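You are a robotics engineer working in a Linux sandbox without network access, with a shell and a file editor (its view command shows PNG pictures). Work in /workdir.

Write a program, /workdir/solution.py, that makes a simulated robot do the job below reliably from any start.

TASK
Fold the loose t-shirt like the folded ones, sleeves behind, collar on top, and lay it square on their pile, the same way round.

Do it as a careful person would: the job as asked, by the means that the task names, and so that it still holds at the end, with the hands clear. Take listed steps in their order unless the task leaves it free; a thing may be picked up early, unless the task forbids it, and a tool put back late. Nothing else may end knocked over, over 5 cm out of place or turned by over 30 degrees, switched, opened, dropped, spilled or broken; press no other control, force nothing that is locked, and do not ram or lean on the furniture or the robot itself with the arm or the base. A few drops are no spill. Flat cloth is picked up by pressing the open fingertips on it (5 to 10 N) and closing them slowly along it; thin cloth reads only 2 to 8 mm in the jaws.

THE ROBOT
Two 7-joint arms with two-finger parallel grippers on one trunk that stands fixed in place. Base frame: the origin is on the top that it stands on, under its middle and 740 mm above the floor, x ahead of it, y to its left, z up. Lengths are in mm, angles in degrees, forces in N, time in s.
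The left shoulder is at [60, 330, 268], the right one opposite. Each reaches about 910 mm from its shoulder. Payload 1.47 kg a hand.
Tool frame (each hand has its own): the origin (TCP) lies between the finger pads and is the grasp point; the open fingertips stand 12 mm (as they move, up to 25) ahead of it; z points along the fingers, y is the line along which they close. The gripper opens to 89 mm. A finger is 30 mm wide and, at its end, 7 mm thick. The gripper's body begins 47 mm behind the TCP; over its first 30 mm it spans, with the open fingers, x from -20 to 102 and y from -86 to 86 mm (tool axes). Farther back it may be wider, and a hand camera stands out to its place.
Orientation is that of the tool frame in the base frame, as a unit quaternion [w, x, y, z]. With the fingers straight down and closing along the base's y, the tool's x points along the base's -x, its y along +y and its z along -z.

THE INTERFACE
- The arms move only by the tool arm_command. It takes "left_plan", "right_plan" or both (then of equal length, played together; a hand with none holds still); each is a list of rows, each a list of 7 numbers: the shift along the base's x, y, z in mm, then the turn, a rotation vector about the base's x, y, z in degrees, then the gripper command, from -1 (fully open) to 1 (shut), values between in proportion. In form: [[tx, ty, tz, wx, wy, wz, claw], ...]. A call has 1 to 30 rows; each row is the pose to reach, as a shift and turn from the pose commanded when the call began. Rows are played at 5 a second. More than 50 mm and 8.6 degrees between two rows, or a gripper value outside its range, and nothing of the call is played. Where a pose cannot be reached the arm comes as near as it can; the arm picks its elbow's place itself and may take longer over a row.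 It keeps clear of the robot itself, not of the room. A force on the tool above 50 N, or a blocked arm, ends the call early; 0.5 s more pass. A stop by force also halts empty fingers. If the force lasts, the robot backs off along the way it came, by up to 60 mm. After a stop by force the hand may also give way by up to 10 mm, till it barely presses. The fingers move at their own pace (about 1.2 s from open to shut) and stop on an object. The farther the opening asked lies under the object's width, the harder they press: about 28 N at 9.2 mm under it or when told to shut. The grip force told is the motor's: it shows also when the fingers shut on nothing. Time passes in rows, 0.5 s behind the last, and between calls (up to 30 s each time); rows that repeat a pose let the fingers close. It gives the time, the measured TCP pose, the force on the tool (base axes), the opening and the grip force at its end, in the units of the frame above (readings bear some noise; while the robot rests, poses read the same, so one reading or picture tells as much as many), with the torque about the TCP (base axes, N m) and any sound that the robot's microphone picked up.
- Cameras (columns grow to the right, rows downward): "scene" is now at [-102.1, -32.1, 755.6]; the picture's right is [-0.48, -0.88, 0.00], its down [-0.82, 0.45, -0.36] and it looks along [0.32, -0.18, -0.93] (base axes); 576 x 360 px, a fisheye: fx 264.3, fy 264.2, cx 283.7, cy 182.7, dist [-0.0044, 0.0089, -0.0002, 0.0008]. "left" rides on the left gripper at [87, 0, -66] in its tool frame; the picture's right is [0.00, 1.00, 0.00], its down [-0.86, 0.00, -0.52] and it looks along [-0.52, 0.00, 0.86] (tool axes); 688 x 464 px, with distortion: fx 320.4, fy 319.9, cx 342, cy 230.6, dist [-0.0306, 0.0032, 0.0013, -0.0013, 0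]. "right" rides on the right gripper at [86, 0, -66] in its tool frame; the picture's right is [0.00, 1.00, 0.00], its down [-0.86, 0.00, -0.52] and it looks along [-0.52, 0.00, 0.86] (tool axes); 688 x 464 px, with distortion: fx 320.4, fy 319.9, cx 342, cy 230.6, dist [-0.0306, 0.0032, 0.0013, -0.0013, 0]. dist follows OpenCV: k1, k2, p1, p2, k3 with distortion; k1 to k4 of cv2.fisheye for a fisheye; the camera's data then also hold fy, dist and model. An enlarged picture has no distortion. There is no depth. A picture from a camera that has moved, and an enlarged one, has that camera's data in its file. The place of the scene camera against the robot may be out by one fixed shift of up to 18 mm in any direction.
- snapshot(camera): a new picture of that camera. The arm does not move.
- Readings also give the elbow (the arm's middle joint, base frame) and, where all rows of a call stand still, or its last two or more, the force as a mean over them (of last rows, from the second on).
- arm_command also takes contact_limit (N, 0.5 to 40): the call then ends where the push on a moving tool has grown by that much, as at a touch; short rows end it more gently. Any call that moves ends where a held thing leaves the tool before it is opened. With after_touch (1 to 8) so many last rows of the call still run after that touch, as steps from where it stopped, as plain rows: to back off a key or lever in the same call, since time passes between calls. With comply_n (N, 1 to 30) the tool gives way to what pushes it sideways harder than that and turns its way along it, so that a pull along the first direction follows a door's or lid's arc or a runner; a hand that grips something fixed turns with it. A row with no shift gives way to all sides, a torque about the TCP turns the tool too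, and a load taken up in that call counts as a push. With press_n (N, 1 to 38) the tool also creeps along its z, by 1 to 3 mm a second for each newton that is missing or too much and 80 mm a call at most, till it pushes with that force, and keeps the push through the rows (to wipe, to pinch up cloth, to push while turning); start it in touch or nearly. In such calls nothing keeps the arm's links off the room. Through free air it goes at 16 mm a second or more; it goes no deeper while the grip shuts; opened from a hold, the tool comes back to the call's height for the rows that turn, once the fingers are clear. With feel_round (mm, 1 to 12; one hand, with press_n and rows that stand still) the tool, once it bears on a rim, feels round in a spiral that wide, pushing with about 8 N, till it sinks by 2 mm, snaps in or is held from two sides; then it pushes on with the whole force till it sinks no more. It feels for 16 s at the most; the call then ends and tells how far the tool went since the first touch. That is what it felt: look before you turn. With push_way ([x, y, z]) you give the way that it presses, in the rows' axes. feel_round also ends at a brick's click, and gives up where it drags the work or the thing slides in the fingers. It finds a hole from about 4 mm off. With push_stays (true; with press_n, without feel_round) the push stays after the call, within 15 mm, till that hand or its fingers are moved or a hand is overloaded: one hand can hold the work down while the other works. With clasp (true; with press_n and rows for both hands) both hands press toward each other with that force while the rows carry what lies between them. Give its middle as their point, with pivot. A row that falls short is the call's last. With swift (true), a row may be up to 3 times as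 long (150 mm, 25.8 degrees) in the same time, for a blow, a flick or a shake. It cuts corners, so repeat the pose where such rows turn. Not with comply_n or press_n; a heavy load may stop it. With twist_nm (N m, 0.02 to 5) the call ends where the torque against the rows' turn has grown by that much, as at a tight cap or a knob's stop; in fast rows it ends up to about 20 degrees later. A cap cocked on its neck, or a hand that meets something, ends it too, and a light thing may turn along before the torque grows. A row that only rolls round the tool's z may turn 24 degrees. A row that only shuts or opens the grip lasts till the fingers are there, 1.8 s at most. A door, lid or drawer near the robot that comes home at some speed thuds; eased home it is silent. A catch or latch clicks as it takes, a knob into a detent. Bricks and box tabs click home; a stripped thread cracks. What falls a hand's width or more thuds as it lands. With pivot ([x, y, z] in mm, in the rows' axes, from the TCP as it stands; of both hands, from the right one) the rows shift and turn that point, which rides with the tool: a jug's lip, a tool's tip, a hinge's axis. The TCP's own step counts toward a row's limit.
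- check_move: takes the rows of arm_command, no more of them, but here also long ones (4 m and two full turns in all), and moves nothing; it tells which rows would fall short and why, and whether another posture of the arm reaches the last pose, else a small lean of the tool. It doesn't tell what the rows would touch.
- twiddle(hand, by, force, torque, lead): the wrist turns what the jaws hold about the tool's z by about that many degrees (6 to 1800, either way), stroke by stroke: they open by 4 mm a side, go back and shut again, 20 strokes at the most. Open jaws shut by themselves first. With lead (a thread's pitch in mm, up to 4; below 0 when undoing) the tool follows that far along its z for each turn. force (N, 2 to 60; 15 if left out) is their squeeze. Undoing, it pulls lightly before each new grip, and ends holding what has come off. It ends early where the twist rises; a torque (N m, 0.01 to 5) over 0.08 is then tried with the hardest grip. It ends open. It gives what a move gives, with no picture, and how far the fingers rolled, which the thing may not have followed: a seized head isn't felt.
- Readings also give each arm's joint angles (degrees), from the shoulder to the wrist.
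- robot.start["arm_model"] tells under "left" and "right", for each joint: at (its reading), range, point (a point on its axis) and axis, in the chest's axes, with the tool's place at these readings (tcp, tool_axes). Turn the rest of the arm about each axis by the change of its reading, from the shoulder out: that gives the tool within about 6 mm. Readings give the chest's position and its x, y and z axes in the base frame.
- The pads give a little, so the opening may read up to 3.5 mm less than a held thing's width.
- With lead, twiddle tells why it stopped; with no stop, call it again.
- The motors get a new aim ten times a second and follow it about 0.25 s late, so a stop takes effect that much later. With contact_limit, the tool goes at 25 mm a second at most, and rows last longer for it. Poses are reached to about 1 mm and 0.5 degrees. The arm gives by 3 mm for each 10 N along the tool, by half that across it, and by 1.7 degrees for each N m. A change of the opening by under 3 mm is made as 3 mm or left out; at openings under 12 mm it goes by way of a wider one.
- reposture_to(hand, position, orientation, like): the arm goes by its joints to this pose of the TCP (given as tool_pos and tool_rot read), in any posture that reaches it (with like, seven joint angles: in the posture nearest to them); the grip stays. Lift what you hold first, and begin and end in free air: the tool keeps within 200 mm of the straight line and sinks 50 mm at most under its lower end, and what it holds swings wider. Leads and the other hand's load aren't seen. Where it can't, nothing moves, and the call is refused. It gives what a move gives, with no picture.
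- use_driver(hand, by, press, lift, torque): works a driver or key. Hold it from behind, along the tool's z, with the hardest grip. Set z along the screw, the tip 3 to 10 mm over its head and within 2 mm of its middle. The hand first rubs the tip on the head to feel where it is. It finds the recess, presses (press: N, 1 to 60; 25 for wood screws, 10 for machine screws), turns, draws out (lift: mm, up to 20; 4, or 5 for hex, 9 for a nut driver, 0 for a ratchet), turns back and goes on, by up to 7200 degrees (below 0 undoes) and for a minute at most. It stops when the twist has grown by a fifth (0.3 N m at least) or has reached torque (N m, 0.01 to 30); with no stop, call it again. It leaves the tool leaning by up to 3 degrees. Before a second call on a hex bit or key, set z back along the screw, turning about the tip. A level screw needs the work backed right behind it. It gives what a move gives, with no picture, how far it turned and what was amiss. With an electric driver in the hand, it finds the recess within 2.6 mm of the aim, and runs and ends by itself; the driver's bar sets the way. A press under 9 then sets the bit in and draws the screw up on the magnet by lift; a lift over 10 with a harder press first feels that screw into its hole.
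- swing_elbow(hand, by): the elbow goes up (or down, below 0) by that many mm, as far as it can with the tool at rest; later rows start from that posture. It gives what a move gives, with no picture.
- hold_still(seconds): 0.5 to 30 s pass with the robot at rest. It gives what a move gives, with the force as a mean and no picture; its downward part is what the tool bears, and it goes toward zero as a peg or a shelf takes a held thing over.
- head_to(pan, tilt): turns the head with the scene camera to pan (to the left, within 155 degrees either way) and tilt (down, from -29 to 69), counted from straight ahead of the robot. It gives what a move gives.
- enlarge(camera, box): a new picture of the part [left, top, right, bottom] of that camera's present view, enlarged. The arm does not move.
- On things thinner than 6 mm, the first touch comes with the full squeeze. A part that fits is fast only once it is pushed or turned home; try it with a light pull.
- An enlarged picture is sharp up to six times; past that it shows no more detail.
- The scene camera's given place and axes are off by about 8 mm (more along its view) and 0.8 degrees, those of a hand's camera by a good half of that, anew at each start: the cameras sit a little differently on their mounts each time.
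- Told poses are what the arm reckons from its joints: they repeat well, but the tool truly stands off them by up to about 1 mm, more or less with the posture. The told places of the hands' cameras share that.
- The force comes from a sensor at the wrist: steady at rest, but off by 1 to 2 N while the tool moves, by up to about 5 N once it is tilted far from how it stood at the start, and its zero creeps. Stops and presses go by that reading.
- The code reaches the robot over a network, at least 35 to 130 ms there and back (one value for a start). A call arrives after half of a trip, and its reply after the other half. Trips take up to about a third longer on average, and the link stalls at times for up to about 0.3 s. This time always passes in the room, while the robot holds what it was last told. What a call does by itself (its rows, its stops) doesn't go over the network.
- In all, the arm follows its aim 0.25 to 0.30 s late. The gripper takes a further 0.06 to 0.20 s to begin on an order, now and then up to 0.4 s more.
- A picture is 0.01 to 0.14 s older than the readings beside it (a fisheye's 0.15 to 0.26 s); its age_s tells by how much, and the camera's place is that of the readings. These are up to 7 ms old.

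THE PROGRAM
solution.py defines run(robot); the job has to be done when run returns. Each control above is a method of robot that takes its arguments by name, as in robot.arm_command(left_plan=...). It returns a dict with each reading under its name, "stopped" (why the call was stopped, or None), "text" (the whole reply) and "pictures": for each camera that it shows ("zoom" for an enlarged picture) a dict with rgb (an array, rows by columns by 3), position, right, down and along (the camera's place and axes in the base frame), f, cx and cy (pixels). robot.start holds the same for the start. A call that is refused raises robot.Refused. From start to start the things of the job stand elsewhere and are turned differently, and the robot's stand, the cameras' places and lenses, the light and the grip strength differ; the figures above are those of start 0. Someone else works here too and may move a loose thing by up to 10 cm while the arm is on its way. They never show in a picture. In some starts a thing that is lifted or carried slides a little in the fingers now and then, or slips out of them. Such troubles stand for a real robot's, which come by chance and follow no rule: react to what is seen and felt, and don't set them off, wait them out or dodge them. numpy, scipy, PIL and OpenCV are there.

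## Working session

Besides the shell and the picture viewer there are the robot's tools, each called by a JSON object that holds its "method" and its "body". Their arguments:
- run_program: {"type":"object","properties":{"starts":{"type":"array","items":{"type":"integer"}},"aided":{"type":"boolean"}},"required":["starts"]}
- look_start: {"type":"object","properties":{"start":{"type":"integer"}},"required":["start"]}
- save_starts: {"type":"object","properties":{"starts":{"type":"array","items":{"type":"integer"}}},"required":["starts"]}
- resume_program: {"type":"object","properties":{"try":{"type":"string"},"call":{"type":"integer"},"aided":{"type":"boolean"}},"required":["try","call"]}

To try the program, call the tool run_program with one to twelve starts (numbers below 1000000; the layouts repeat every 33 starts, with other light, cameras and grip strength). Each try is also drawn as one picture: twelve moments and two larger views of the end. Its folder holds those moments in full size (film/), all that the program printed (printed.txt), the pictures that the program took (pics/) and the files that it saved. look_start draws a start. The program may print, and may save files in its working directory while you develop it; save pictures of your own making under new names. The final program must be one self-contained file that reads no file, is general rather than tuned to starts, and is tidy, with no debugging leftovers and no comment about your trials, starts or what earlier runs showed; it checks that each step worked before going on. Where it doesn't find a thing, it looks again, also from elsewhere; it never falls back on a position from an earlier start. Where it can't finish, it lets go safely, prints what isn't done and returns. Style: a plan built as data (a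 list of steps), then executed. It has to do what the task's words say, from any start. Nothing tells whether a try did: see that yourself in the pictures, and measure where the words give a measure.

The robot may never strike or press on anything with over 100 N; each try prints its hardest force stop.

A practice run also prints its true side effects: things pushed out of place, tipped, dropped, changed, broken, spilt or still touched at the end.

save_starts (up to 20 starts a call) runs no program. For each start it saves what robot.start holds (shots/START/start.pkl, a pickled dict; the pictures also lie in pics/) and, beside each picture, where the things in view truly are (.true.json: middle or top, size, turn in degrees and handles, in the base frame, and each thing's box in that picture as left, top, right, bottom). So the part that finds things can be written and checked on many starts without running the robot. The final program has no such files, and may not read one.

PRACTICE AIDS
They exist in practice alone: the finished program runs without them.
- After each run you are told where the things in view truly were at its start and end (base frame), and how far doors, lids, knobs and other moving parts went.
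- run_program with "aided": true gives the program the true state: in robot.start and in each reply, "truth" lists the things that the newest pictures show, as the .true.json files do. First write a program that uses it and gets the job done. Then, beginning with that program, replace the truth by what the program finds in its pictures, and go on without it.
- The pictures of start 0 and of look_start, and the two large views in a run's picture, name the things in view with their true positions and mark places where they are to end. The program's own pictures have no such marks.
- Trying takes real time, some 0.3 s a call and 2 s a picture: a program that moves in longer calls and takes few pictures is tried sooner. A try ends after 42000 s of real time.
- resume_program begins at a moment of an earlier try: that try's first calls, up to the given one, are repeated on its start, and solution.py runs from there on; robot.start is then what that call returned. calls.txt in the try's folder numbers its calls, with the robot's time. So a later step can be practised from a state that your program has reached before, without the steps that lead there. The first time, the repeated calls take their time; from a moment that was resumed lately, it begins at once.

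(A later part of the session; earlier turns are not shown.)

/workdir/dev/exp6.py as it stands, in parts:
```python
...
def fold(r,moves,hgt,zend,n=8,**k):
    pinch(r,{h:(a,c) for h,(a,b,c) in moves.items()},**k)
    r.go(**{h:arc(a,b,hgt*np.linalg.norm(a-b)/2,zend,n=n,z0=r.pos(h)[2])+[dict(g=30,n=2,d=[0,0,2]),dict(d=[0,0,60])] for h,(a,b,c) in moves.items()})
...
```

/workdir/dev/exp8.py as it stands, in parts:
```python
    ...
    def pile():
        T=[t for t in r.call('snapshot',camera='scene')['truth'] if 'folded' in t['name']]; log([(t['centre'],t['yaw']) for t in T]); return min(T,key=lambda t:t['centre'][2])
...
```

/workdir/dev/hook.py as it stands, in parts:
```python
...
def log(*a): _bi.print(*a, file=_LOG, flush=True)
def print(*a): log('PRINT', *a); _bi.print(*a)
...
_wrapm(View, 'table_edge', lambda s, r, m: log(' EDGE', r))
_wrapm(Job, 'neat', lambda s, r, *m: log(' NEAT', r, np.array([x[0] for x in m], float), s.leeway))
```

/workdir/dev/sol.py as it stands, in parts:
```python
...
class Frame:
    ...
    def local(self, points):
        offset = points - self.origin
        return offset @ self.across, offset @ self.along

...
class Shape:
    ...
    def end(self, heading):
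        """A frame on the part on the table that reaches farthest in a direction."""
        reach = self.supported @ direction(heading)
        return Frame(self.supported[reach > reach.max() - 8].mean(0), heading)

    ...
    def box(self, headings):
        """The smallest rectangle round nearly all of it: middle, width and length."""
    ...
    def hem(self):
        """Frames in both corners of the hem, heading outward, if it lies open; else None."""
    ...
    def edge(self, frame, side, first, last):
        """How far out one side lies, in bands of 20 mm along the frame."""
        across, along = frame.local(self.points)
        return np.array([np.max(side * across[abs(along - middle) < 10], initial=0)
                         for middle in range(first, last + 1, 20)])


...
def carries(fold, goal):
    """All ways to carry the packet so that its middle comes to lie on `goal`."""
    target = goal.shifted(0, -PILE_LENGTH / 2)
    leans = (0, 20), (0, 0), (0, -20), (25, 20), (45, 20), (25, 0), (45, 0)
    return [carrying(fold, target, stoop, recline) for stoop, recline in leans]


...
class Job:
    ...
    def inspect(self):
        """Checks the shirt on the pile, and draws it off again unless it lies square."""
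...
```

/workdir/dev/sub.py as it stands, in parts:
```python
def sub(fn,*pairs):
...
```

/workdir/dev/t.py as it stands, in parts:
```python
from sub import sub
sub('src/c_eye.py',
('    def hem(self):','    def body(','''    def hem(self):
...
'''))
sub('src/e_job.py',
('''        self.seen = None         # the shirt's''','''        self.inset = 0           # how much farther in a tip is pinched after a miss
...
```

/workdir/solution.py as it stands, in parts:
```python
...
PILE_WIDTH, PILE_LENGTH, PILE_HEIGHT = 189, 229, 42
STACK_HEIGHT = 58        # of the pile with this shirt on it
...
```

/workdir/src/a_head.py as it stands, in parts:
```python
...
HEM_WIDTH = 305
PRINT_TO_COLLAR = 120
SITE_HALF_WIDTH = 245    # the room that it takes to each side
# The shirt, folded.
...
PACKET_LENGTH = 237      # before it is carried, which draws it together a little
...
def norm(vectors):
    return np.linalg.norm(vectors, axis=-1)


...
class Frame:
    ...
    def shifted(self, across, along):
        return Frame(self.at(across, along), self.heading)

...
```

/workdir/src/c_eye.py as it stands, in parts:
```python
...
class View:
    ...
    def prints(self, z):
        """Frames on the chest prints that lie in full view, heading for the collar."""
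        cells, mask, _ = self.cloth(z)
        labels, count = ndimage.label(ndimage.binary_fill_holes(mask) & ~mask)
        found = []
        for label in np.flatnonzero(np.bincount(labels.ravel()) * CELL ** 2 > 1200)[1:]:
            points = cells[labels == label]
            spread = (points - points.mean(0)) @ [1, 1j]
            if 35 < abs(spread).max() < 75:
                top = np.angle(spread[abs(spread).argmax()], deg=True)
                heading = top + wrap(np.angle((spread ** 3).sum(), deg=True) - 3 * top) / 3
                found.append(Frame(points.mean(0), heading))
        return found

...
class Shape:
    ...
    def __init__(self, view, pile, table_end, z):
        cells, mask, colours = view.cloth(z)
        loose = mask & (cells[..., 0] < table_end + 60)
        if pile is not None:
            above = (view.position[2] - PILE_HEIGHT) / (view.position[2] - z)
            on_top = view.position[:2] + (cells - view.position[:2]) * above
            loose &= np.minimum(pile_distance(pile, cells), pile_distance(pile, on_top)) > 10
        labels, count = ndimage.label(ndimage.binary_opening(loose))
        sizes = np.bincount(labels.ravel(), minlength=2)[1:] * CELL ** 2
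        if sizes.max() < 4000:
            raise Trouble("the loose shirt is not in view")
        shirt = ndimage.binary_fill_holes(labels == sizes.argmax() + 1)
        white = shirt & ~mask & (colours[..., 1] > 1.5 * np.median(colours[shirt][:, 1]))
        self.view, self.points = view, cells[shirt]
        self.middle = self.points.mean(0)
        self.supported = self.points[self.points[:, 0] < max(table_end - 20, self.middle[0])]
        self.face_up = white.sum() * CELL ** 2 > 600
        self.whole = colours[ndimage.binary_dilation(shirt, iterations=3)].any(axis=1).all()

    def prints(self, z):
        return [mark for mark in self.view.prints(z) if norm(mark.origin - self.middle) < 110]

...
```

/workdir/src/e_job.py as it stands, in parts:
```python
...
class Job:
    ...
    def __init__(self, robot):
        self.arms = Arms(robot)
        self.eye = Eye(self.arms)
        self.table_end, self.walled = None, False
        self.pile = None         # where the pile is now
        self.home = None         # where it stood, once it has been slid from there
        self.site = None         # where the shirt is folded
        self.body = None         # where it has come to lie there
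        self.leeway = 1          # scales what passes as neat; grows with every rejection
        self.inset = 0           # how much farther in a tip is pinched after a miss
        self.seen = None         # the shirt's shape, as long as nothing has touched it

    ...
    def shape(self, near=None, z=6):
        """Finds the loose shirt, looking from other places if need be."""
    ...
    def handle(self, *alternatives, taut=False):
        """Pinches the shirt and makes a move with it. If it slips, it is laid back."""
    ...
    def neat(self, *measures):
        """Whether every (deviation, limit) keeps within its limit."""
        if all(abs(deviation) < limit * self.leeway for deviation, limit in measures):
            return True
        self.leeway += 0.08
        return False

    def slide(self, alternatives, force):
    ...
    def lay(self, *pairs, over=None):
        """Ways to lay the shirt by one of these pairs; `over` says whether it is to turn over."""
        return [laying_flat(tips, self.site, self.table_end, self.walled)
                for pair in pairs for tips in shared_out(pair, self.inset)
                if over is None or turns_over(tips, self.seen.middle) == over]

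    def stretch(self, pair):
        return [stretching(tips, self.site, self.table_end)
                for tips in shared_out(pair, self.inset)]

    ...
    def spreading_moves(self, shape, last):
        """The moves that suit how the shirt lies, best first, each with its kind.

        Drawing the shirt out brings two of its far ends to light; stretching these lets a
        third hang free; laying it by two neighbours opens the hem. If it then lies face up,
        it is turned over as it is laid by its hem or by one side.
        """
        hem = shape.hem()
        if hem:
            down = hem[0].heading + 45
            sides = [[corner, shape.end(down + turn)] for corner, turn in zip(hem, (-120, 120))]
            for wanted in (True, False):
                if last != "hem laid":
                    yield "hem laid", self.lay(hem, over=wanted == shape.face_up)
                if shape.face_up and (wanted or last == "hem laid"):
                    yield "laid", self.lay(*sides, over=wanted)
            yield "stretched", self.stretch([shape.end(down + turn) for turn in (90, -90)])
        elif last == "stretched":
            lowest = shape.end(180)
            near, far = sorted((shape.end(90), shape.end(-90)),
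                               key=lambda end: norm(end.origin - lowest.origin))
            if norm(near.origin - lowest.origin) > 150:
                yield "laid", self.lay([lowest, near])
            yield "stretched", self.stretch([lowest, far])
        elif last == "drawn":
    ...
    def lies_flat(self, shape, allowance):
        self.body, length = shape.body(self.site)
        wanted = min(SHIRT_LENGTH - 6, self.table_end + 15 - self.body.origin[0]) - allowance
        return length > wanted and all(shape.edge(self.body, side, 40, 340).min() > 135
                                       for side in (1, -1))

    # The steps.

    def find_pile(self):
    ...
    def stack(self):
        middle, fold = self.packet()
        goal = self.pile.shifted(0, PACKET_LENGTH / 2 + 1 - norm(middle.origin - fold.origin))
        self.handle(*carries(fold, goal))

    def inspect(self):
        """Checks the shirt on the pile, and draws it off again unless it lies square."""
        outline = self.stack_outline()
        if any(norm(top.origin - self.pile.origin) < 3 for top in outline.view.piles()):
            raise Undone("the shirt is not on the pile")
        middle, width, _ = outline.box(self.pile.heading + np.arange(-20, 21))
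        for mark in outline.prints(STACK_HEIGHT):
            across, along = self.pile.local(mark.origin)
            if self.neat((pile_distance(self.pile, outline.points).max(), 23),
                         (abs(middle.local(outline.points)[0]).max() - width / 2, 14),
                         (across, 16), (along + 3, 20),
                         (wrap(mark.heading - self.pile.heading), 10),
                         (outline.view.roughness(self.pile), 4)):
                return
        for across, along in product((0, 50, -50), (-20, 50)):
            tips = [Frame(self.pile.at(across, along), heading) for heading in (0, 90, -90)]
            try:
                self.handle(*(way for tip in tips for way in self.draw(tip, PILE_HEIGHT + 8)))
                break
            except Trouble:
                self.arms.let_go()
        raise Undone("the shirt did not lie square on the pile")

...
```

View /workdir/view/a.png

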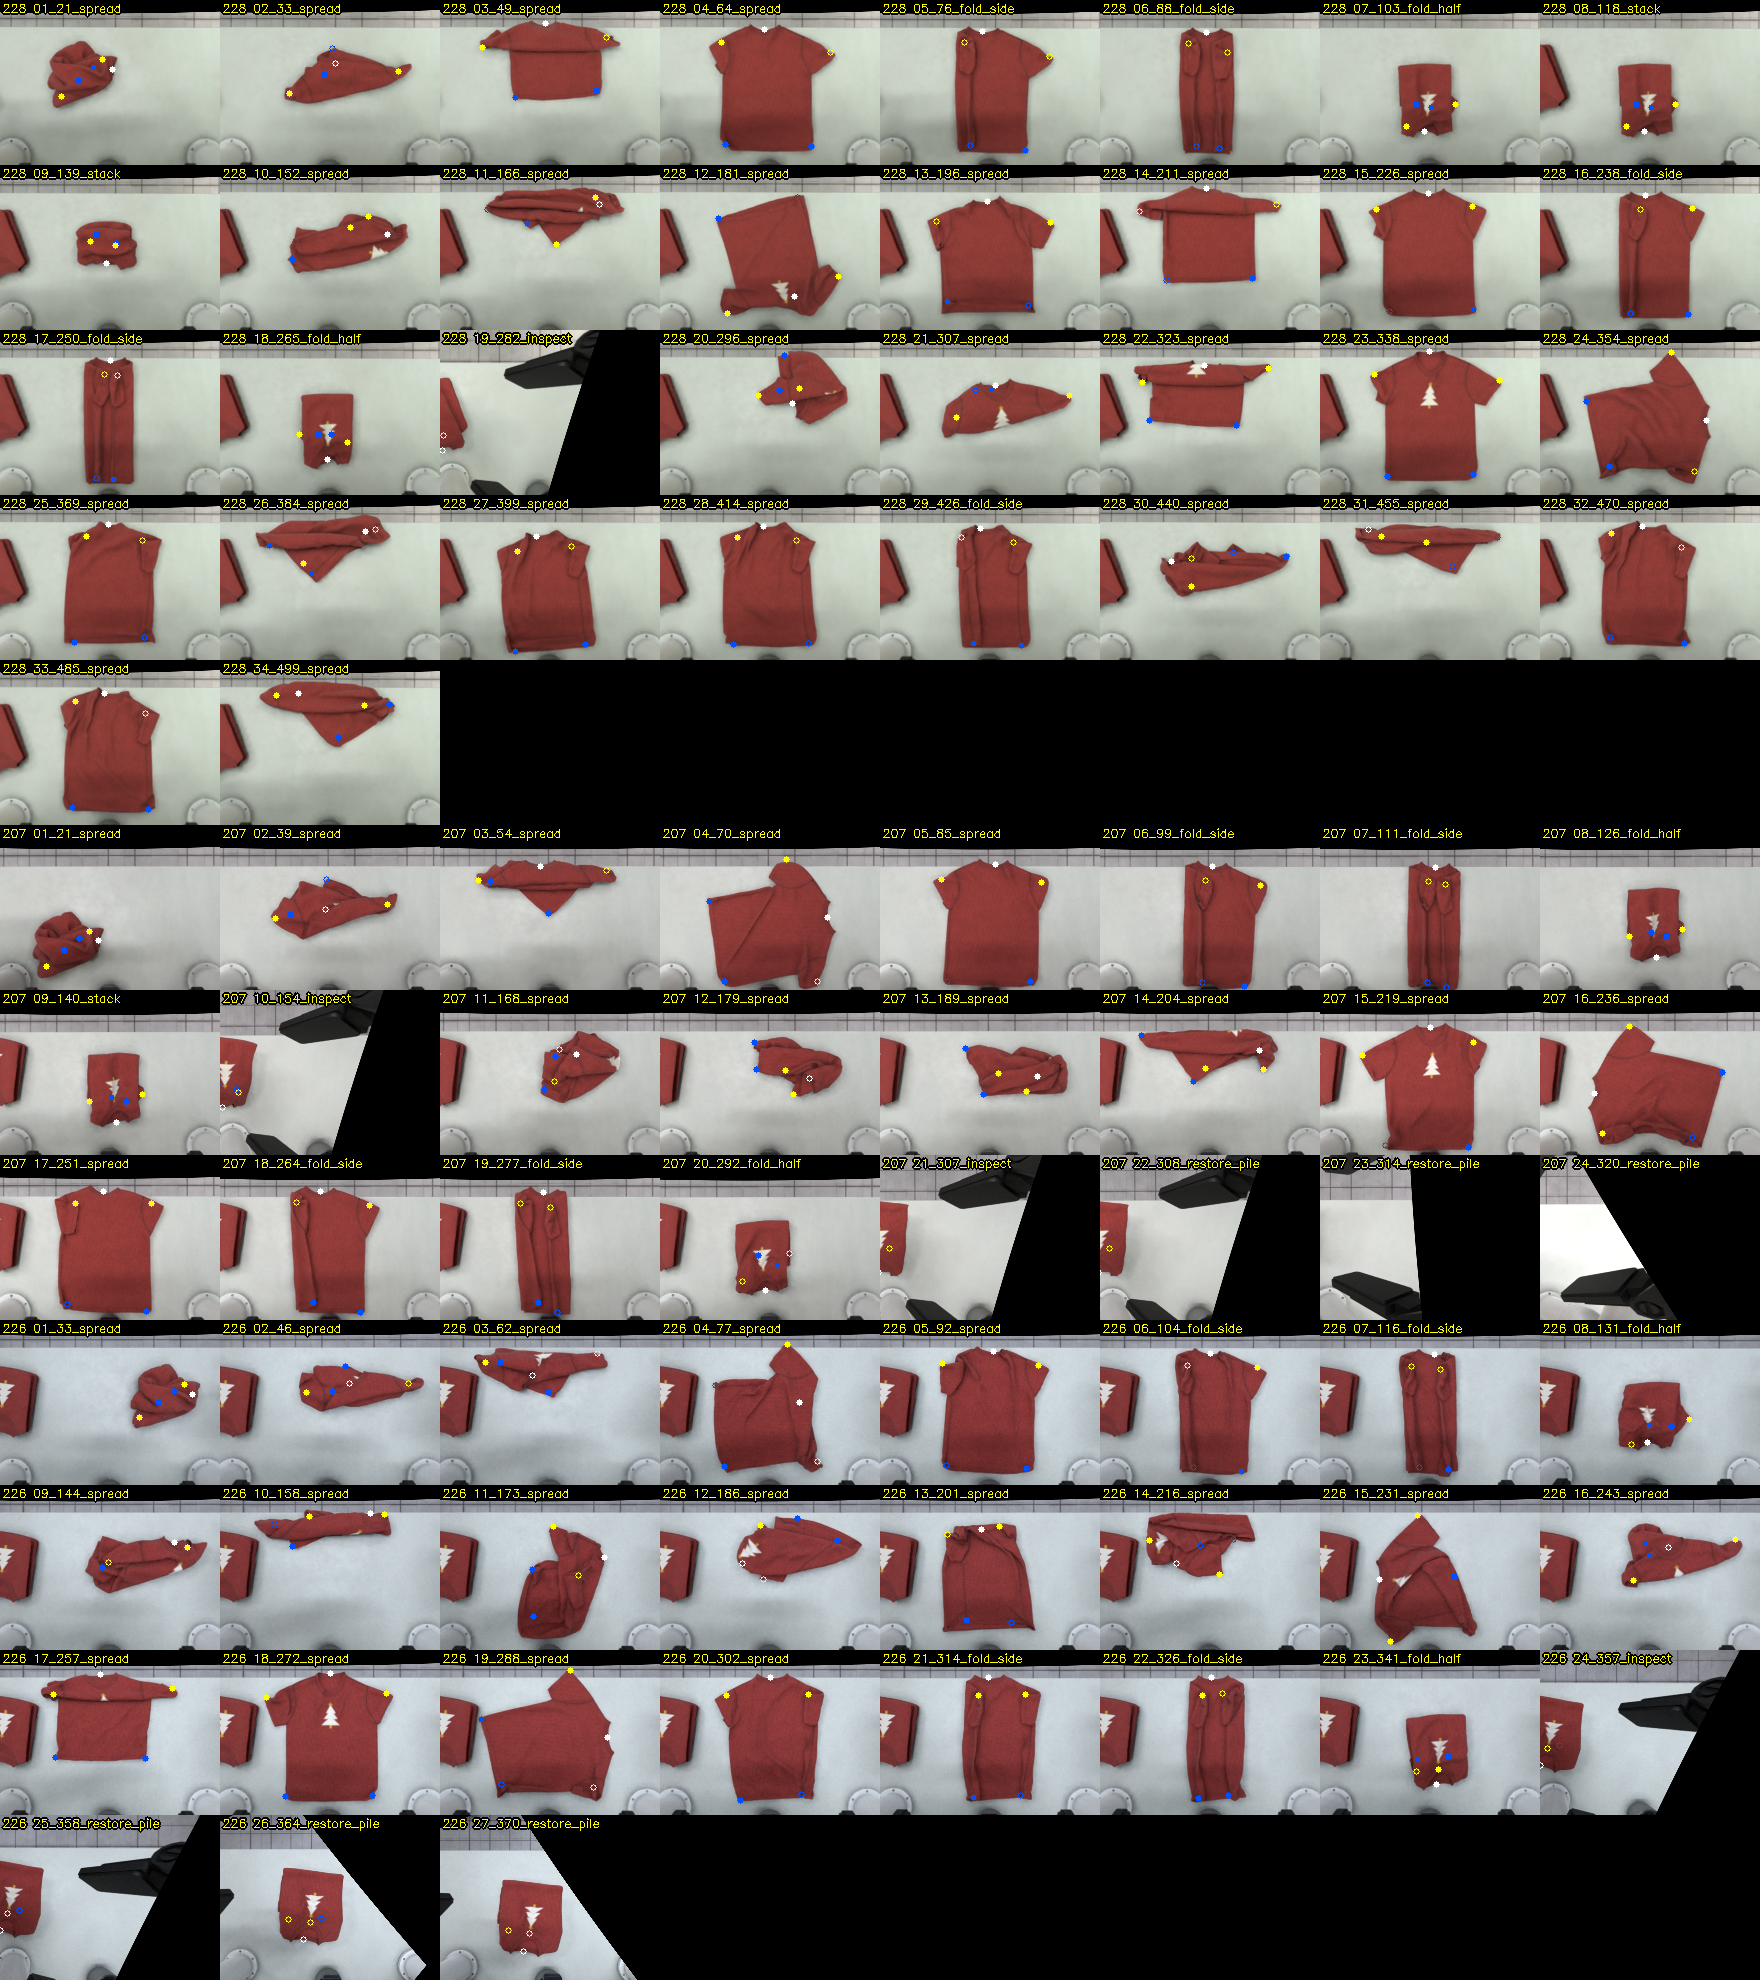

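```bash
cd /workdir/dev; cp -r ../src src026; python3 - <<'E'
from sub import sub
sub('src/e_job.py',
("""            down = hem[0].heading + 45
            sides = [[corner, shape.end(down + turn)] for corner, turn in zip(hem, (-120, 120))]
""","""            sleeves = [shape.end(corner.heading + turn) for corner, turn in zip(hem, (-75, 75))]
"""),
("self.lay(*sides, over=wanted)","self.lay(*zip(hem, sleeves), over=wanted)"),
("self.stretch([shape.end(down + turn) for turn in (90, -90)])","self.stretch(sleeves)"),
("""        return length > wanted and all(shape.edge(self.body, side, 40, 340).min() > 135
                                       for side in (1, -1))
""","""        return length > wanted and all(
            shape.edge(self.body, side, 40, 340).min() > HEM_WIDTH / 2 - 18
            and shape.edge(self.body, side, 300, 400).max() > SLEEVE_OUT - allowance
            for side in (1, -1))
"""),
("""        self.leeway = 1          # scales what passes as neat; grows with every rejection
""","""        self.rejections = 0      # how often the folded shirt has not passed as neat
"""),
("""        \"\"\"Whether every (deviation, limit) keeps within its limit.\"\"\"
        if all(abs(deviation) < limit * self.leeway for deviation, limit in measures):
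            return True
        self.leeway += 0.08
        return False
""","""        \"\"\"Whether every (deviation, limit) keeps within its limit, which rejections widen.\"\"\"
        leeway = 1 + 0.12 * max(self.rejections - 2, 0)
        passed = all(abs(deviation) < limit * leeway for deviation, limit in measures)
        self.rejections += not passed
        return passed
"""),
("""        goal = self.pile.shifted(0, PACKET_LENGTH / 2 + 1 - norm(middle.origin - fold.origin))
        self.handle(*carries(fold, goal))
""","""        excess = 2 * norm(middle.origin - fold.origin) - PACKET_LENGTH
        self.handle(*carries(fold, self.pile.shifted(0, -2 - 0.3 * excess)))
"""),
)
sub('src/a_head.py',("PRINT_TO_COLLAR = 120\n","SLEEVE_OUT = 185         # a sleeve that is not tucked in reaches at least this far across\nPRINT_TO_COLLAR = 120\n"))
sub('dev/hook.py',("s.leeway","s.rejections"))
E
cat stick.py rl.py; bash build.sh; python3 stick.py 021 022 023 026
```

```text
import sys; from rl import *
for run in sys.argv[1:]:
  for d in sorted(glob.glob(f'/workdir/runs/{run}_start*')):
    L=open(d+'/log.txt').read()
    for f in sorted(glob.glob(d+'/m*inspect.png')):
        m=int(re.findall(r'/m(\d+)_',f)[0]); S,t=pk(f'{d}/m{m:02d}.pkl',50); i=L.index(f' SHAPE m{m} '); P=eval(re.findall(r' PILE (F\(.*?\))',L[:i])[-1])
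        S0,_=pk(f'{d}/m{m-1:02d}.pkl'); k0=S0.view.prints(20); k0=min(k0,key=lambda k:norm(k.origin-S0.middle)); o=[]
        for s,h in ((S0,k0.heading),(S,P.heading)):
            B,w,l=s.box(h+np.arange(-20,21)); a,b=B.local(s.points); o.append('%.0fx%.0f sides %3.0f %3.0f collar %3.0f fold %3.0f'%(w,l,a.max()-w/2,-a.min()-w/2,b.max()-l/2,-b.min()-l/2))
        a,b=P.local(S.points)
        print(d[14:].replace('start',''),*o,'pile',np.round([a.max()-94.5,-a.min()-94.5,b.max()-114.5,-b.min()-114.5]),sep=' | ')
"""helpers to reload what a run saw"""
import re,glob,numpy as np
from sol import *
from geo import load
F=lambda x,y,h:Frame((x,y),h)
Frame.__repr__ = lambda f: f"F({f.origin[0]:.1f},{f.origin[1]:.1f},{f.heading:.1f})"
np.set_printoptions(precision=1,suppress=True,linewidth=220)
def shapes(d):
    """[(map number, call, state, truth text)]"""
    out=[]; st=None
    for l in open(d+'/log.txt'):
        if l.startswith(' STATE'): st=eval(l[7:],dict(np=np,F=F,array=np.array))
        m=re.match(r' PILE (F\(.*?\))',l)
        if m and st: st=dict(st,pile=eval(m[1]))
        m=re.match(r' SHAPE m(\d+) #(\d+).*?whole\w+ (.*)',l)
        if m: out.append((int(m[1]),int(m[2]),st,m[3]))
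    return out
def view(d,call,st):
    f=glob.glob(f'{d}/pics/{call:03d}_*.png')[0]; return View(load(f),np.array(st['error'])*(st['hand'] in f))
def shape(d,m,z=6):
    _,call,st,t=[s for s in shapes(d) if s[0]==m][0]; return Shape(view(d,call,st),st['pile'],st['table_end'],z),st,t
import pickle
def pk(f,z=None):
    v,p,end,z0,t=pickle.load(open(f,'rb')); V=View(v['picture']); vars(V).update(v); return Shape(V,p and Frame(*p),end,z0 if z is None else z),t
021_102 | 185x230 sides  17   5 collar  12 fold   3 | 194x237 sides   4   2 collar  10 fold   1 | pile | [ 7.  5.  7. 12.]
021_104 | 174x242 sides   7  15 collar  10 fold   2 | 186x243 sides   5   5 collar   8 fold   1 | pile | [ 4.  4. 12. 12.]
021_105 | 179x246 sides   2   2 collar  12 fold   1 | 190x242 sides   3   1 collar   9 fold   2 | pile | [ 3.  2. 13. 12.]
021_106 | 190x229 sides  16  12 collar  11 fold   4 | 182x239 sides   4   3 collar  10 fold   3 | pile | [ 3. -3.  6. 17.]
021_107 | 181x223 sides   6   7 collar  12 fold   2 | 198x240 sides   4   6 collar  12 fold   1 | pile | [ 5. 15.  7. 17.]
021_112 | 176x226 sides   8   4 collar  11 fold   3 | 188x230 sides   5   2 collar   9 fold   1 | pile | [0. 6. 2. 9.]
021_117 | 175x211 sides   3   9 collar   7 fold   1 | 190x225 sides   7   4 collar  11 fold   1 | pile | [ 9.  3. -4. 12.]
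021_120 | 188x214 sides  15   2 collar   9 fold   3 | 197x227 sides   6   5 collar  10 fold   3 | pile | [ 6. 15. -5. 16.]
021_122 | 177x232 sides   8   3 collar  14 fold   3 | 195x238 sides   4   5 collar  14 fold   3 | pile | [ 5. 11. 10. 16.]
021_128 | 185x237 sides  16  17 collar   8 fold   3 | 184x241 sides  10   7 collar   5 fold   3 | pile | [ 3.  5.  6. 12.]
021_129 | 178x224 sides   8  10 collar  14 fold   2 | 193x234 sides   6   4 collar   7 fold   2 | pile | [ 9.  6.  3. 12.]
021_99 | 182x249 sides  11  16 collar  13 fold   2 | 195x242 sides   8   5 collar   7 fold   1 | pile | [ 8. 11. 14.  8.]
022_137 | 183x240 sides   9  14 collar  13 fold   3 | 189x238 sides   6   4 collar  10 fold   3 | pile | [ 6.  4. 26. -5.]
022_137 | 201x238 sides   9  10 collar  13 fold   4 | 205x248 sides   7   9 collar  13 fold   5 | pile | [11. 21. 12. 21.]
022_143 | 176x238 sides  17   3 collar  11 fold   1 | 199x236 sides   6   6 collar   7 fold   5 | pile | [ 0. 20.  9.  5.]
022_149 | 183x231 sides  18  10 collar  13 fold   3 | 189x234 sides   7   5 collar   7 fold   1 | pile | [5. 5. 9. 3.]
022_152 | 184x239 sides  14   3 collar  13 fold   2 | 203x241 sides   7   6 collar   9 fold   2 | pile | [13. 14. 10. 13.]
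023_167 | 183x236 sides  18   7 collar  12 fold   2 | 187x246 sides   5   2 collar   8 fold   1 | pile | [ 6. -0. 13. 13.]
023_170 | 176x242 sides   9   9 collar  10 fold   3 | 185x233 sides   8   6 collar   9 fold   3 | pile | [ 4. -2. 23. -6.]
023_170 | 193x245 sides   6   6 collar  15 fold   3 | 199x250 sides   5   6 collar  13 fold   3 | pile | [ 7. 14. 12. 22.]
023_174 | 187x233 sides   2   7 collar   6 fold   2 | 211x236 sides   7   2 collar   9 fold   5 | pile | [38. -6. 11.  6.]
023_174 | 211x236 sides   6   2 collar   9 fold   4 | 208x235 sides   8   3 collar   7 fold   3 | pile | [35. -6.  8.  9.]
023_174 | 208x235 sides   8   3 collar   7 fold   4 | 209x237 sides   7   2 collar   7 fold   4 | pile | [36. -6.  8. 10.]
023_174 | 209x236 sides   7   3 collar   7 fold   4 | 209x236 sides   7   2 collar   7 fold   4 | pile | [35. -5.  7.  9.]
023_174 | 209x236 sides   7   2 collar   7 fold   4 | 208x235 sides   8   2 collar   7 fold   4 | pile | [35. -5.  7.  9.]
023_174 | 208x235 sides   8   2 collar   7 fold   4 | 208x235 sides   8   3 collar   7 fold   4 | pile | [35. -5.  7.  8.]
023_174 | 208x235 sides   8   3 collar   7 fold   3 | 208x234 sides   8   3 collar   7 fold   3 | pile | [35. -5.  7.  8.]
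023_174 | 208x234 sides   8   3 collar   7 fold   3 | 208x234 sides   8   3 collar   8 fold   3 | pile | [35. -5.  7.  8.]
023_174 | 208x234 sides   8   3 collar   8 fold   3 | 209x233 sides   8   3 collar   8 fold   2 | pile | [35. -5.  7.  7.]
023_174 | 209x233 sides   8   3 collar   8 fold   2 | 209x235 sides   7   2 collar   7 fold   3 | pile | [35. -5.  6.  8.]
023_174 | 209x235 sides   7   2 collar   7 fold   3 | 208x234 sides   7   3 collar   7 fold   3 | pile | [34. -5.  7.  9.]
023_174 | 208x234 sides   7   3 collar   7 fold   3 | 208x234 sides   7   3 collar   8 fold   3 | pile | [34. -5.  7.  8.]
023_175 | 196x242 sides  23  13 collar  11 fold   3 | 187x245 sides   5   3 collar   9 fold   1 | pile | [ 3.  1.  6. 20.]
023_176 | 177x236 sides  10   6 collar  11 fold   1 | 188x242 sides   5   2 collar  10 fold   3 | pile | [-1.  6. 13.  9.]
023_179 | 179x241 sides  19   4 collar  13 fold   3 | 188x243 sides   6   3 collar   8 fold   4 | pile | [ 5.  3. 11. 15.]
023_181 | 179x242 sides   9  18 collar  13 fold   2 | 193x242 sides   8   3 collar   9 fold   3 | pile | [ 7.  9. 13. 12.]
023_184 | 184x236 sides  22   6 collar   8 fold   2 | 199x238 sides   7   9 collar   6 fold   4 | pile | [ 8. 18.  6. 12.]Traceback (most recent call last):
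  File "/workdir/dev/stick.py", line 7, in <module>
    S0,_=pk(f'{d}/m{m-1:02d}.pkl'); k0=S0.view.prints(20); k0=min(k0,key=lambda k:norm(k.origin-S0.middle)); o=[]
                                                              ~~~^^^^^^^^^^^^^^^^^^^^^^^^^^^^^^^^^^^^^^^^^^
ValueError: min() iterable argument is empty
```

```bash
cd /workdir/dev; cat > wid.py <<'E'
import sys; from rl import *
R=[]
for run in sys.argv[1:]:
  for d in sorted(glob.glob(f'/workdir/runs/{run}_start*')):
    L=open(d+'/log.txt').read()
    for f in sorted(glob.glob(d+'/m*inspect.png'))[:2]:
        m=int(re.findall(r'/m(\d+)_',f)[0]); S,t=pk(f'{d}/m{m:02d}.pkl',50); i=L.index(f' SHAPE m{m} '); P=eval(re.findall(r' PILE (F\(.*?\))',L[:i])[-1])
        B,w,l=S.box(P.heading+np.arange(-20,21)); a,b=B.local(S.points); c=np.array(t['corners']); e=np.sort(norm(c[1:3,:2]-c[:2,:2])); ca,cl=P.local(c[:,:2]); pa,pb=P.local(S.points)
        R.append((round(e[0]),'ptp %.0f'%np.ptp(a),'| len %.0f ptp %.0f'%(e[1],np.ptp(b)),'true',np.round([ca.max()-94.5,-ca.min()-94.5,cl.max()-114.5,-cl.min()-114.5]).astype(int).tolist(),'seen',np.round([pa.max()-94.5,-pa.min()-94.5,pb.max()-114.5,-pb.min()-114.5]).astype(int).tolist(),d[14:].replace('start',''),m))
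for r in sorted(R): print(*r)
E
python3 wid.py 021 022 023 026
```

```text
167 ptp 213 | len 173 ptp 213 true [-15, -1, -39, -24] seen [15, 9, -6, -9] 023_185 10
168 ptp 200 | len 232 ptp 250 true [-6, 0, 3, 0] seen [1, 12, 12, 9] 026_213 9
169 ptp 200 | len 211 ptp 246 true [-2, -6, 20, -26] seen [4, -2, 23, -6] 023_170 10
172 ptp 189 | len 224 ptp 253 true [-6, -9, -2, 6] seen [3, -3, 6, 17] 021_106 11
174 ptp 190 | len 220 ptp 251 true [5, -19, 1, 1] seen [7, -3, 10, 8] 026_222 8
174 ptp 196 | len 219 ptp 245 true [-3, -10, 0, -7] seen [6, 1, 10, 5] 026_225 8
176 ptp 195 | len 232 ptp 254 true [-1, -4, -4, 7] seen [3, 1, 6, 20] 023_175 24
177 ptp 191 | len 238 ptp 243 true [6, -12, 19, -10] seen [7, -4, 17, -4] 026_224 8
178 ptp 201 | len 221 ptp 249 true [-3, 0, -4, -1] seen [3, 5, 6, 12] 021_128 8
180 ptp 194 | len 233 ptp 254 true [-1, -9, 2, 2] seen [6, 0, 13, 13] 023_167 22
182 ptp 194 | len 233 ptp 261 true [-9, 2, 2, 8] seen [-2, 7, 15, 18] 026_203 25
182 ptp 208 | len 219 ptp 261 true [2, -6, 5, 4] seen [11, 8, 15, 16] 026_230 8
183 ptp 191 | len 230 ptp 253 true [4, -10, 0, 5] seen [6, -3, 12, 12] 023_185 25
183 ptp 199 | len 207 ptp 250 true [-4, -3, 21, -23] seen [6, 4, 26, -5] 022_137 10
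184 ptp 193 | len 220 ptp 250 true [5, -11, -4, 2] seen [10, -5, 9, 12] 026_202 9
185 ptp 195 | len 203 ptp 240 true [-7, 4, -15, -1] seen [0, 6, 2, 9] 021_112 9
185 ptp 195 | len 224 ptp 255 true [-5, 0, -2, -3] seen [-1, 6, 13, 9] 023_176 24
185 ptp 223 | len 211 ptp 250 true [28, -30, 2, -7] seen [30, -5, 15, 7] 026_207 10
186 ptp 194 | len 233 ptp 253 true [2, -5, 4, 3] seen [3, 2, 13, 12] 021_105 8
186 ptp 202 | len 220 ptp 243 true [-2, 1, 5, -3] seen [5, 5, 9, 3] 022_149 19
186 ptp 209 | len 227 ptp 253 true [-4, 1, 1, 1] seen [6, 13, 10, 14] 026_199 8
187 ptp 191 | len 213 ptp 252 true [-3, 0, -43, 39] seen [1, 2, -10, 32] 026_203 9
187 ptp 207 | len 219 ptp 257 true [-3, 2, -3, -2] seen [1, 18, 14, 13] 023_187 31
188 ptp 196 | len 224 ptp 252 true [0, -1, -1, 5] seen [4, 4, 12, 12] 021_104 10
188 ptp 208 | len 212 ptp 241 true [-6, 8, -17, -1] seen [6, 15, -5, 16] 021_120 11
188 ptp 225 | len 215 ptp 256 true [11, 7, -5, -4] seen [21, 16, 17, 8] 026_226 24
188 ptp 235 | len 216 ptp 256 true [-44, 43, 25, -30] seen [-10, 45, 28, -6] 026_228 19
189 ptp 204 | len 218 ptp 254 true [3, -3, -5, 3] seen [7, 9, 13, 12] 023_181 25
189 ptp 208 | len 227 ptp 254 true [-4, 8, -9, 6] seen [5, 15, 7, 17] 021_107 11
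194 ptp 197 | len 217 ptp 255 true [4, 0, -6, 4] seen [5, 3, 11, 15] 023_179 14
194 ptp 201 | len 227 ptp 248 true [3, 2, -4, 2] seen [7, 5, 7, 12] 021_102 8
195 ptp 204 | len 223 ptp 255 true [-3, 9, -10, 4] seen [5, 11, 10, 16] 021_122 10
197 ptp 201 | len 203 ptp 237 true [7, 1, -26, 5] seen [9, 3, -4, 12] 021_117 8
197 ptp 220 | len 202 ptp 250 true [30, -19, -1, -3] seen [38, -6, 11, 6] 023_174 12
198 ptp 204 | len 212 ptp 243 true [6, 3, -15, -1] seen [9, 6, 3, 12] 021_129 11
199 ptp 209 | len 234 ptp 250 true [4, 6, 6, -1] seen [8, 11, 14, 8] 021_99 8
200 ptp 205 | len 208 ptp 246 true [11, -1, 0, -2] seen [11, 5, 11, 6] 026_229 8
200 ptp 219 | len 202 ptp 245 true [30, -21, -5, 2] seen [35, -6, 8, 9] 023_174 13
202 ptp 210 | len 221 ptp 266 true [5, 8, -15, 12] seen [7, 14, 12, 22] 023_170 13
204 ptp 211 | len 217 ptp 248 true [-1, 16, -4, -6] seen [0, 20, 9, 5] 022_143 18
210 ptp 215 | len 215 ptp 248 true [7, 14, -12, -2] seen [8, 18, 6, 12] 023_184 20
212 ptp 216 | len 224 ptp 252 true [13, 11, -8, 4] seen [13, 14, 10, 13] 022_152 27
213 ptp 224 | len 232 ptp 255 true [4, 21, 3, 0] seen [12, 23, 15, 11] 026_207 21
214 ptp 221 | len 225 ptp 266 true [4, 21, -13, 10] seen [11, 21, 12, 21] 022_137 12
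```

```bash
cd /workdir/dev; python3 - <<'E'
from sub import sub
sub('src/e_job.py',
("""        for mark in outline.prints(STACK_HEIGHT):
""","""        sideways, _ = middle.local(outline.points)
        for mark in outline.prints(STACK_HEIGHT):
"""),
("""                         (abs(middle.local(outline.points)[0]).max() - width / 2, 14),
""","""                         (np.ptp(sideways) - PILE_WIDTH, 26), (abs(sideways).max() - width / 2, 14),
"""))
sub('src/c_eye.py',
("labels, count = ndimage.label(ndimage.binary_fill_holes(mask) & ~mask)","labels, _ = ndimage.label(ndimage.binary_fill_holes(mask) & ~mask)"),
("labels, count = ndimage.label(ndimage.binary_opening(loose))","labels, _ = ndimage.label(ndimage.binary_opening(loose))"))
E
bash build.sh; cd ..; awk 'length>100{print FILENAME": "FNR": "length}' solution.py; python3 -m pyflakes solution.py 2>&1 | head; python3 - <<'E'
import ast,re,collections
s=open('/workdir/solution.py').read(); t=ast.parse(s)
w=collections.Counter(re.findall(r'[A-Za-z_]\w*',s))
for n in ast.walk(t):
    if isinstance(n,(ast.FunctionDef,ast.ClassDef)) and w[n.name]<2: print('unused',n.name)
    if isinstance(n,ast.Name) and isinstance(n.ctx,ast.Store) and w[n.id]<2: print('unused',n.id)
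    if isinstance(n,ast.FunctionDef):
        st={x.id for x in ast.walk(n) if isinstance(x,ast.Name) and isinstance(x.ctx,ast.Store)}|{a.arg for a in n.args.args}
        ld={x.id for x in ast.walk(n) if isinstance(x,ast.Name) and isinstance(x.ctx,ast.Load)}
        if st-ld-{'_','self'}: print(n.name,st-ld)
E
grep -n -B3 -A2 -- '^# -----' solution.py | head -70; wc solution.py; cat dev/h_lay.py | head -20; cat dev/all.sh
```

```text
python3.13: No module named pyflakes
unused run
unused BASE_RADIUS
57-    """The shirt is not on the table, so it has to be looked for on the pile."""
58-
59-
60:# ---------------------------------------------------------------- geometry
61-
62-def wrap(angle):
--
201-
202-
203-
204:# ---------------------------------------------------------------- arms
205-
206-# Balls [x, y, z, radius] that cover the head's mast, and a hand in its tool frame.
--
594-            raise Trouble("a hand has not come clear")
595-
596-
597:# ---------------------------------------------------------------- seeing
598-
599-CELL = 2                 # size of a cell in the maps of the table
--
811-                         for middle in range(first, last + 1, 20)])
812-
813-
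814:# ---------------------------------------------------------------- moves
815-# Each function gives {hand: paths}: the ways in which one move can be made.
816-
--
993-    return [carrying(fold, target, stoop, recline) for stoop, recline in leans]
994-
995-
996:# ---------------------------------------------------------------- room to work
997-
998-def folding_site(table_end, walled):
--
1043-    return min(lines, key=lambda line: line[0])[1]
1044-
1045-
1046:# ---------------------------------------------------------------- the job
1047-
1048-class Job:
 1389  8148 67999 solution.py
PILES={0:(274,341,193),1:(321,390,170),2:(253,151,191),3:(198,157,189),4:(279,409,175),5:(275,-282,357),6:(190,120,180),7:(106,-542,359),8:(221,-165,2),9:(166,545,157),10:(285,-226,23),11:(271,268,193),12:(167,511,171),13:(185,550,160),14:(259,145,176),15:(169,523,198),16:(321,382,184),17:(318,222,161),18:(275,258,152),19:(252,482,175),20:(212,513,167),21:(217,-117,27),22:(273,-402,347),23:(219,-143,16),24:(300,341,158),26:(295,279,179),27:(266,210,200),28:(233,68,165),29:(216,169,188),30:(281,512,214),31:(237,141,171),32:(265,154,160)}
def _lay(self, r):
    if 'layout' not in G:
        G['layout']=s=min(PILES,key=lambda k:norm(self.pile.origin-PILES[k][:2])+2*abs(wrap(self.pile.heading-PILES[k][2])))
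        G['fault']=list(VAR.get(s,[])); log('TUNE',s,VAR.get(s))
_wrapm(Job,'measure_pile',_lay)
#!/bin/bash
cd /workdir/dev; bash build.sh
export OMP_NUM_THREADS=1 OPENBLAS_NUM_THREADS=1
python3 mock.py 0 1 2 3 4 5 6 7 8 9 10 11 12 13 14 15 "$@" > m1.txt & python3 mock.py 16 17 18 19 20 21 22 23 24 26 27 28 29 30 31 32 "$@" > m2.txt; wait; cat m1.txt m2.txt
```

```bash
cd /workdir/dev; grep -l BASE_RADIUS *.py; sed -i '/^BASE_RADIUS/d' ../src/a_head.py; sed -i 's/ tune.py//' build.sh; sed -i 's/BASE_RADIUS/63/g' mock.py; bash build.sh; sed -n 195,205p ../solution.py; tail -5 ../solution.py | cat -A | cut -c1-90; timeout 500 python3 mock.py 0 5 12
```

```text
sol.py
def sample(paths, counts, first, last):
    """The rows that take the paths through keys first..last: [path, row, 7]."""
    keys = np.array([path.keys for path in paths])
    return np.stack([keys[:, i] - (keys[:, i] - keys[:, i - 1]) * left / counts[i]
                     for i in range(first, last + 1) for left in range(counts[i])[::-1]], axis=1)


# ---------------------------------------------------------------- arms

# Balls [x, y, z, radius] that cover the head's mast, and a hand in its tool frame.
MAST_BALLS = np.array([[0, 0, 15, 40], [45, 0, 72, 28], [0, 0, 80, 35], [-125, 0, 760, 70]]
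        try:$
            job.arms.let_go()$
        except (Trouble, robot.Refused) as trouble:$
            print(f"Setback while letting go: {trouble}.")$
    print("Not done:", "; ".join(name for name, _, _ in PLAN[step:]) + ".")$
 0 (274,341)193>(315,355)188* site(55,0) tail(350,130) lay:9/3.0 flip:9/4.3/3.0 hflip:18/7.3 hflip:8/3.0/3.0 carry:7/1.6/3.3
 5 (275,-282)357>(315,-345)357* site(115,0) tail(370,270) farlay:9/4.3/4.3 flip:13/4.3s/3.0 hflip:12/3.0/3.0 hflip:12/3.0/3.0 carry:6/1.2/3.0
12 (167,511)171>(315,385)172 site(55,0) tail(350,190) str:7 lay:16/7.3/3.0 flip:19/4.3/3.0 hflip:18/7.3 hflip:18/7.3 carry:6/2.2
```

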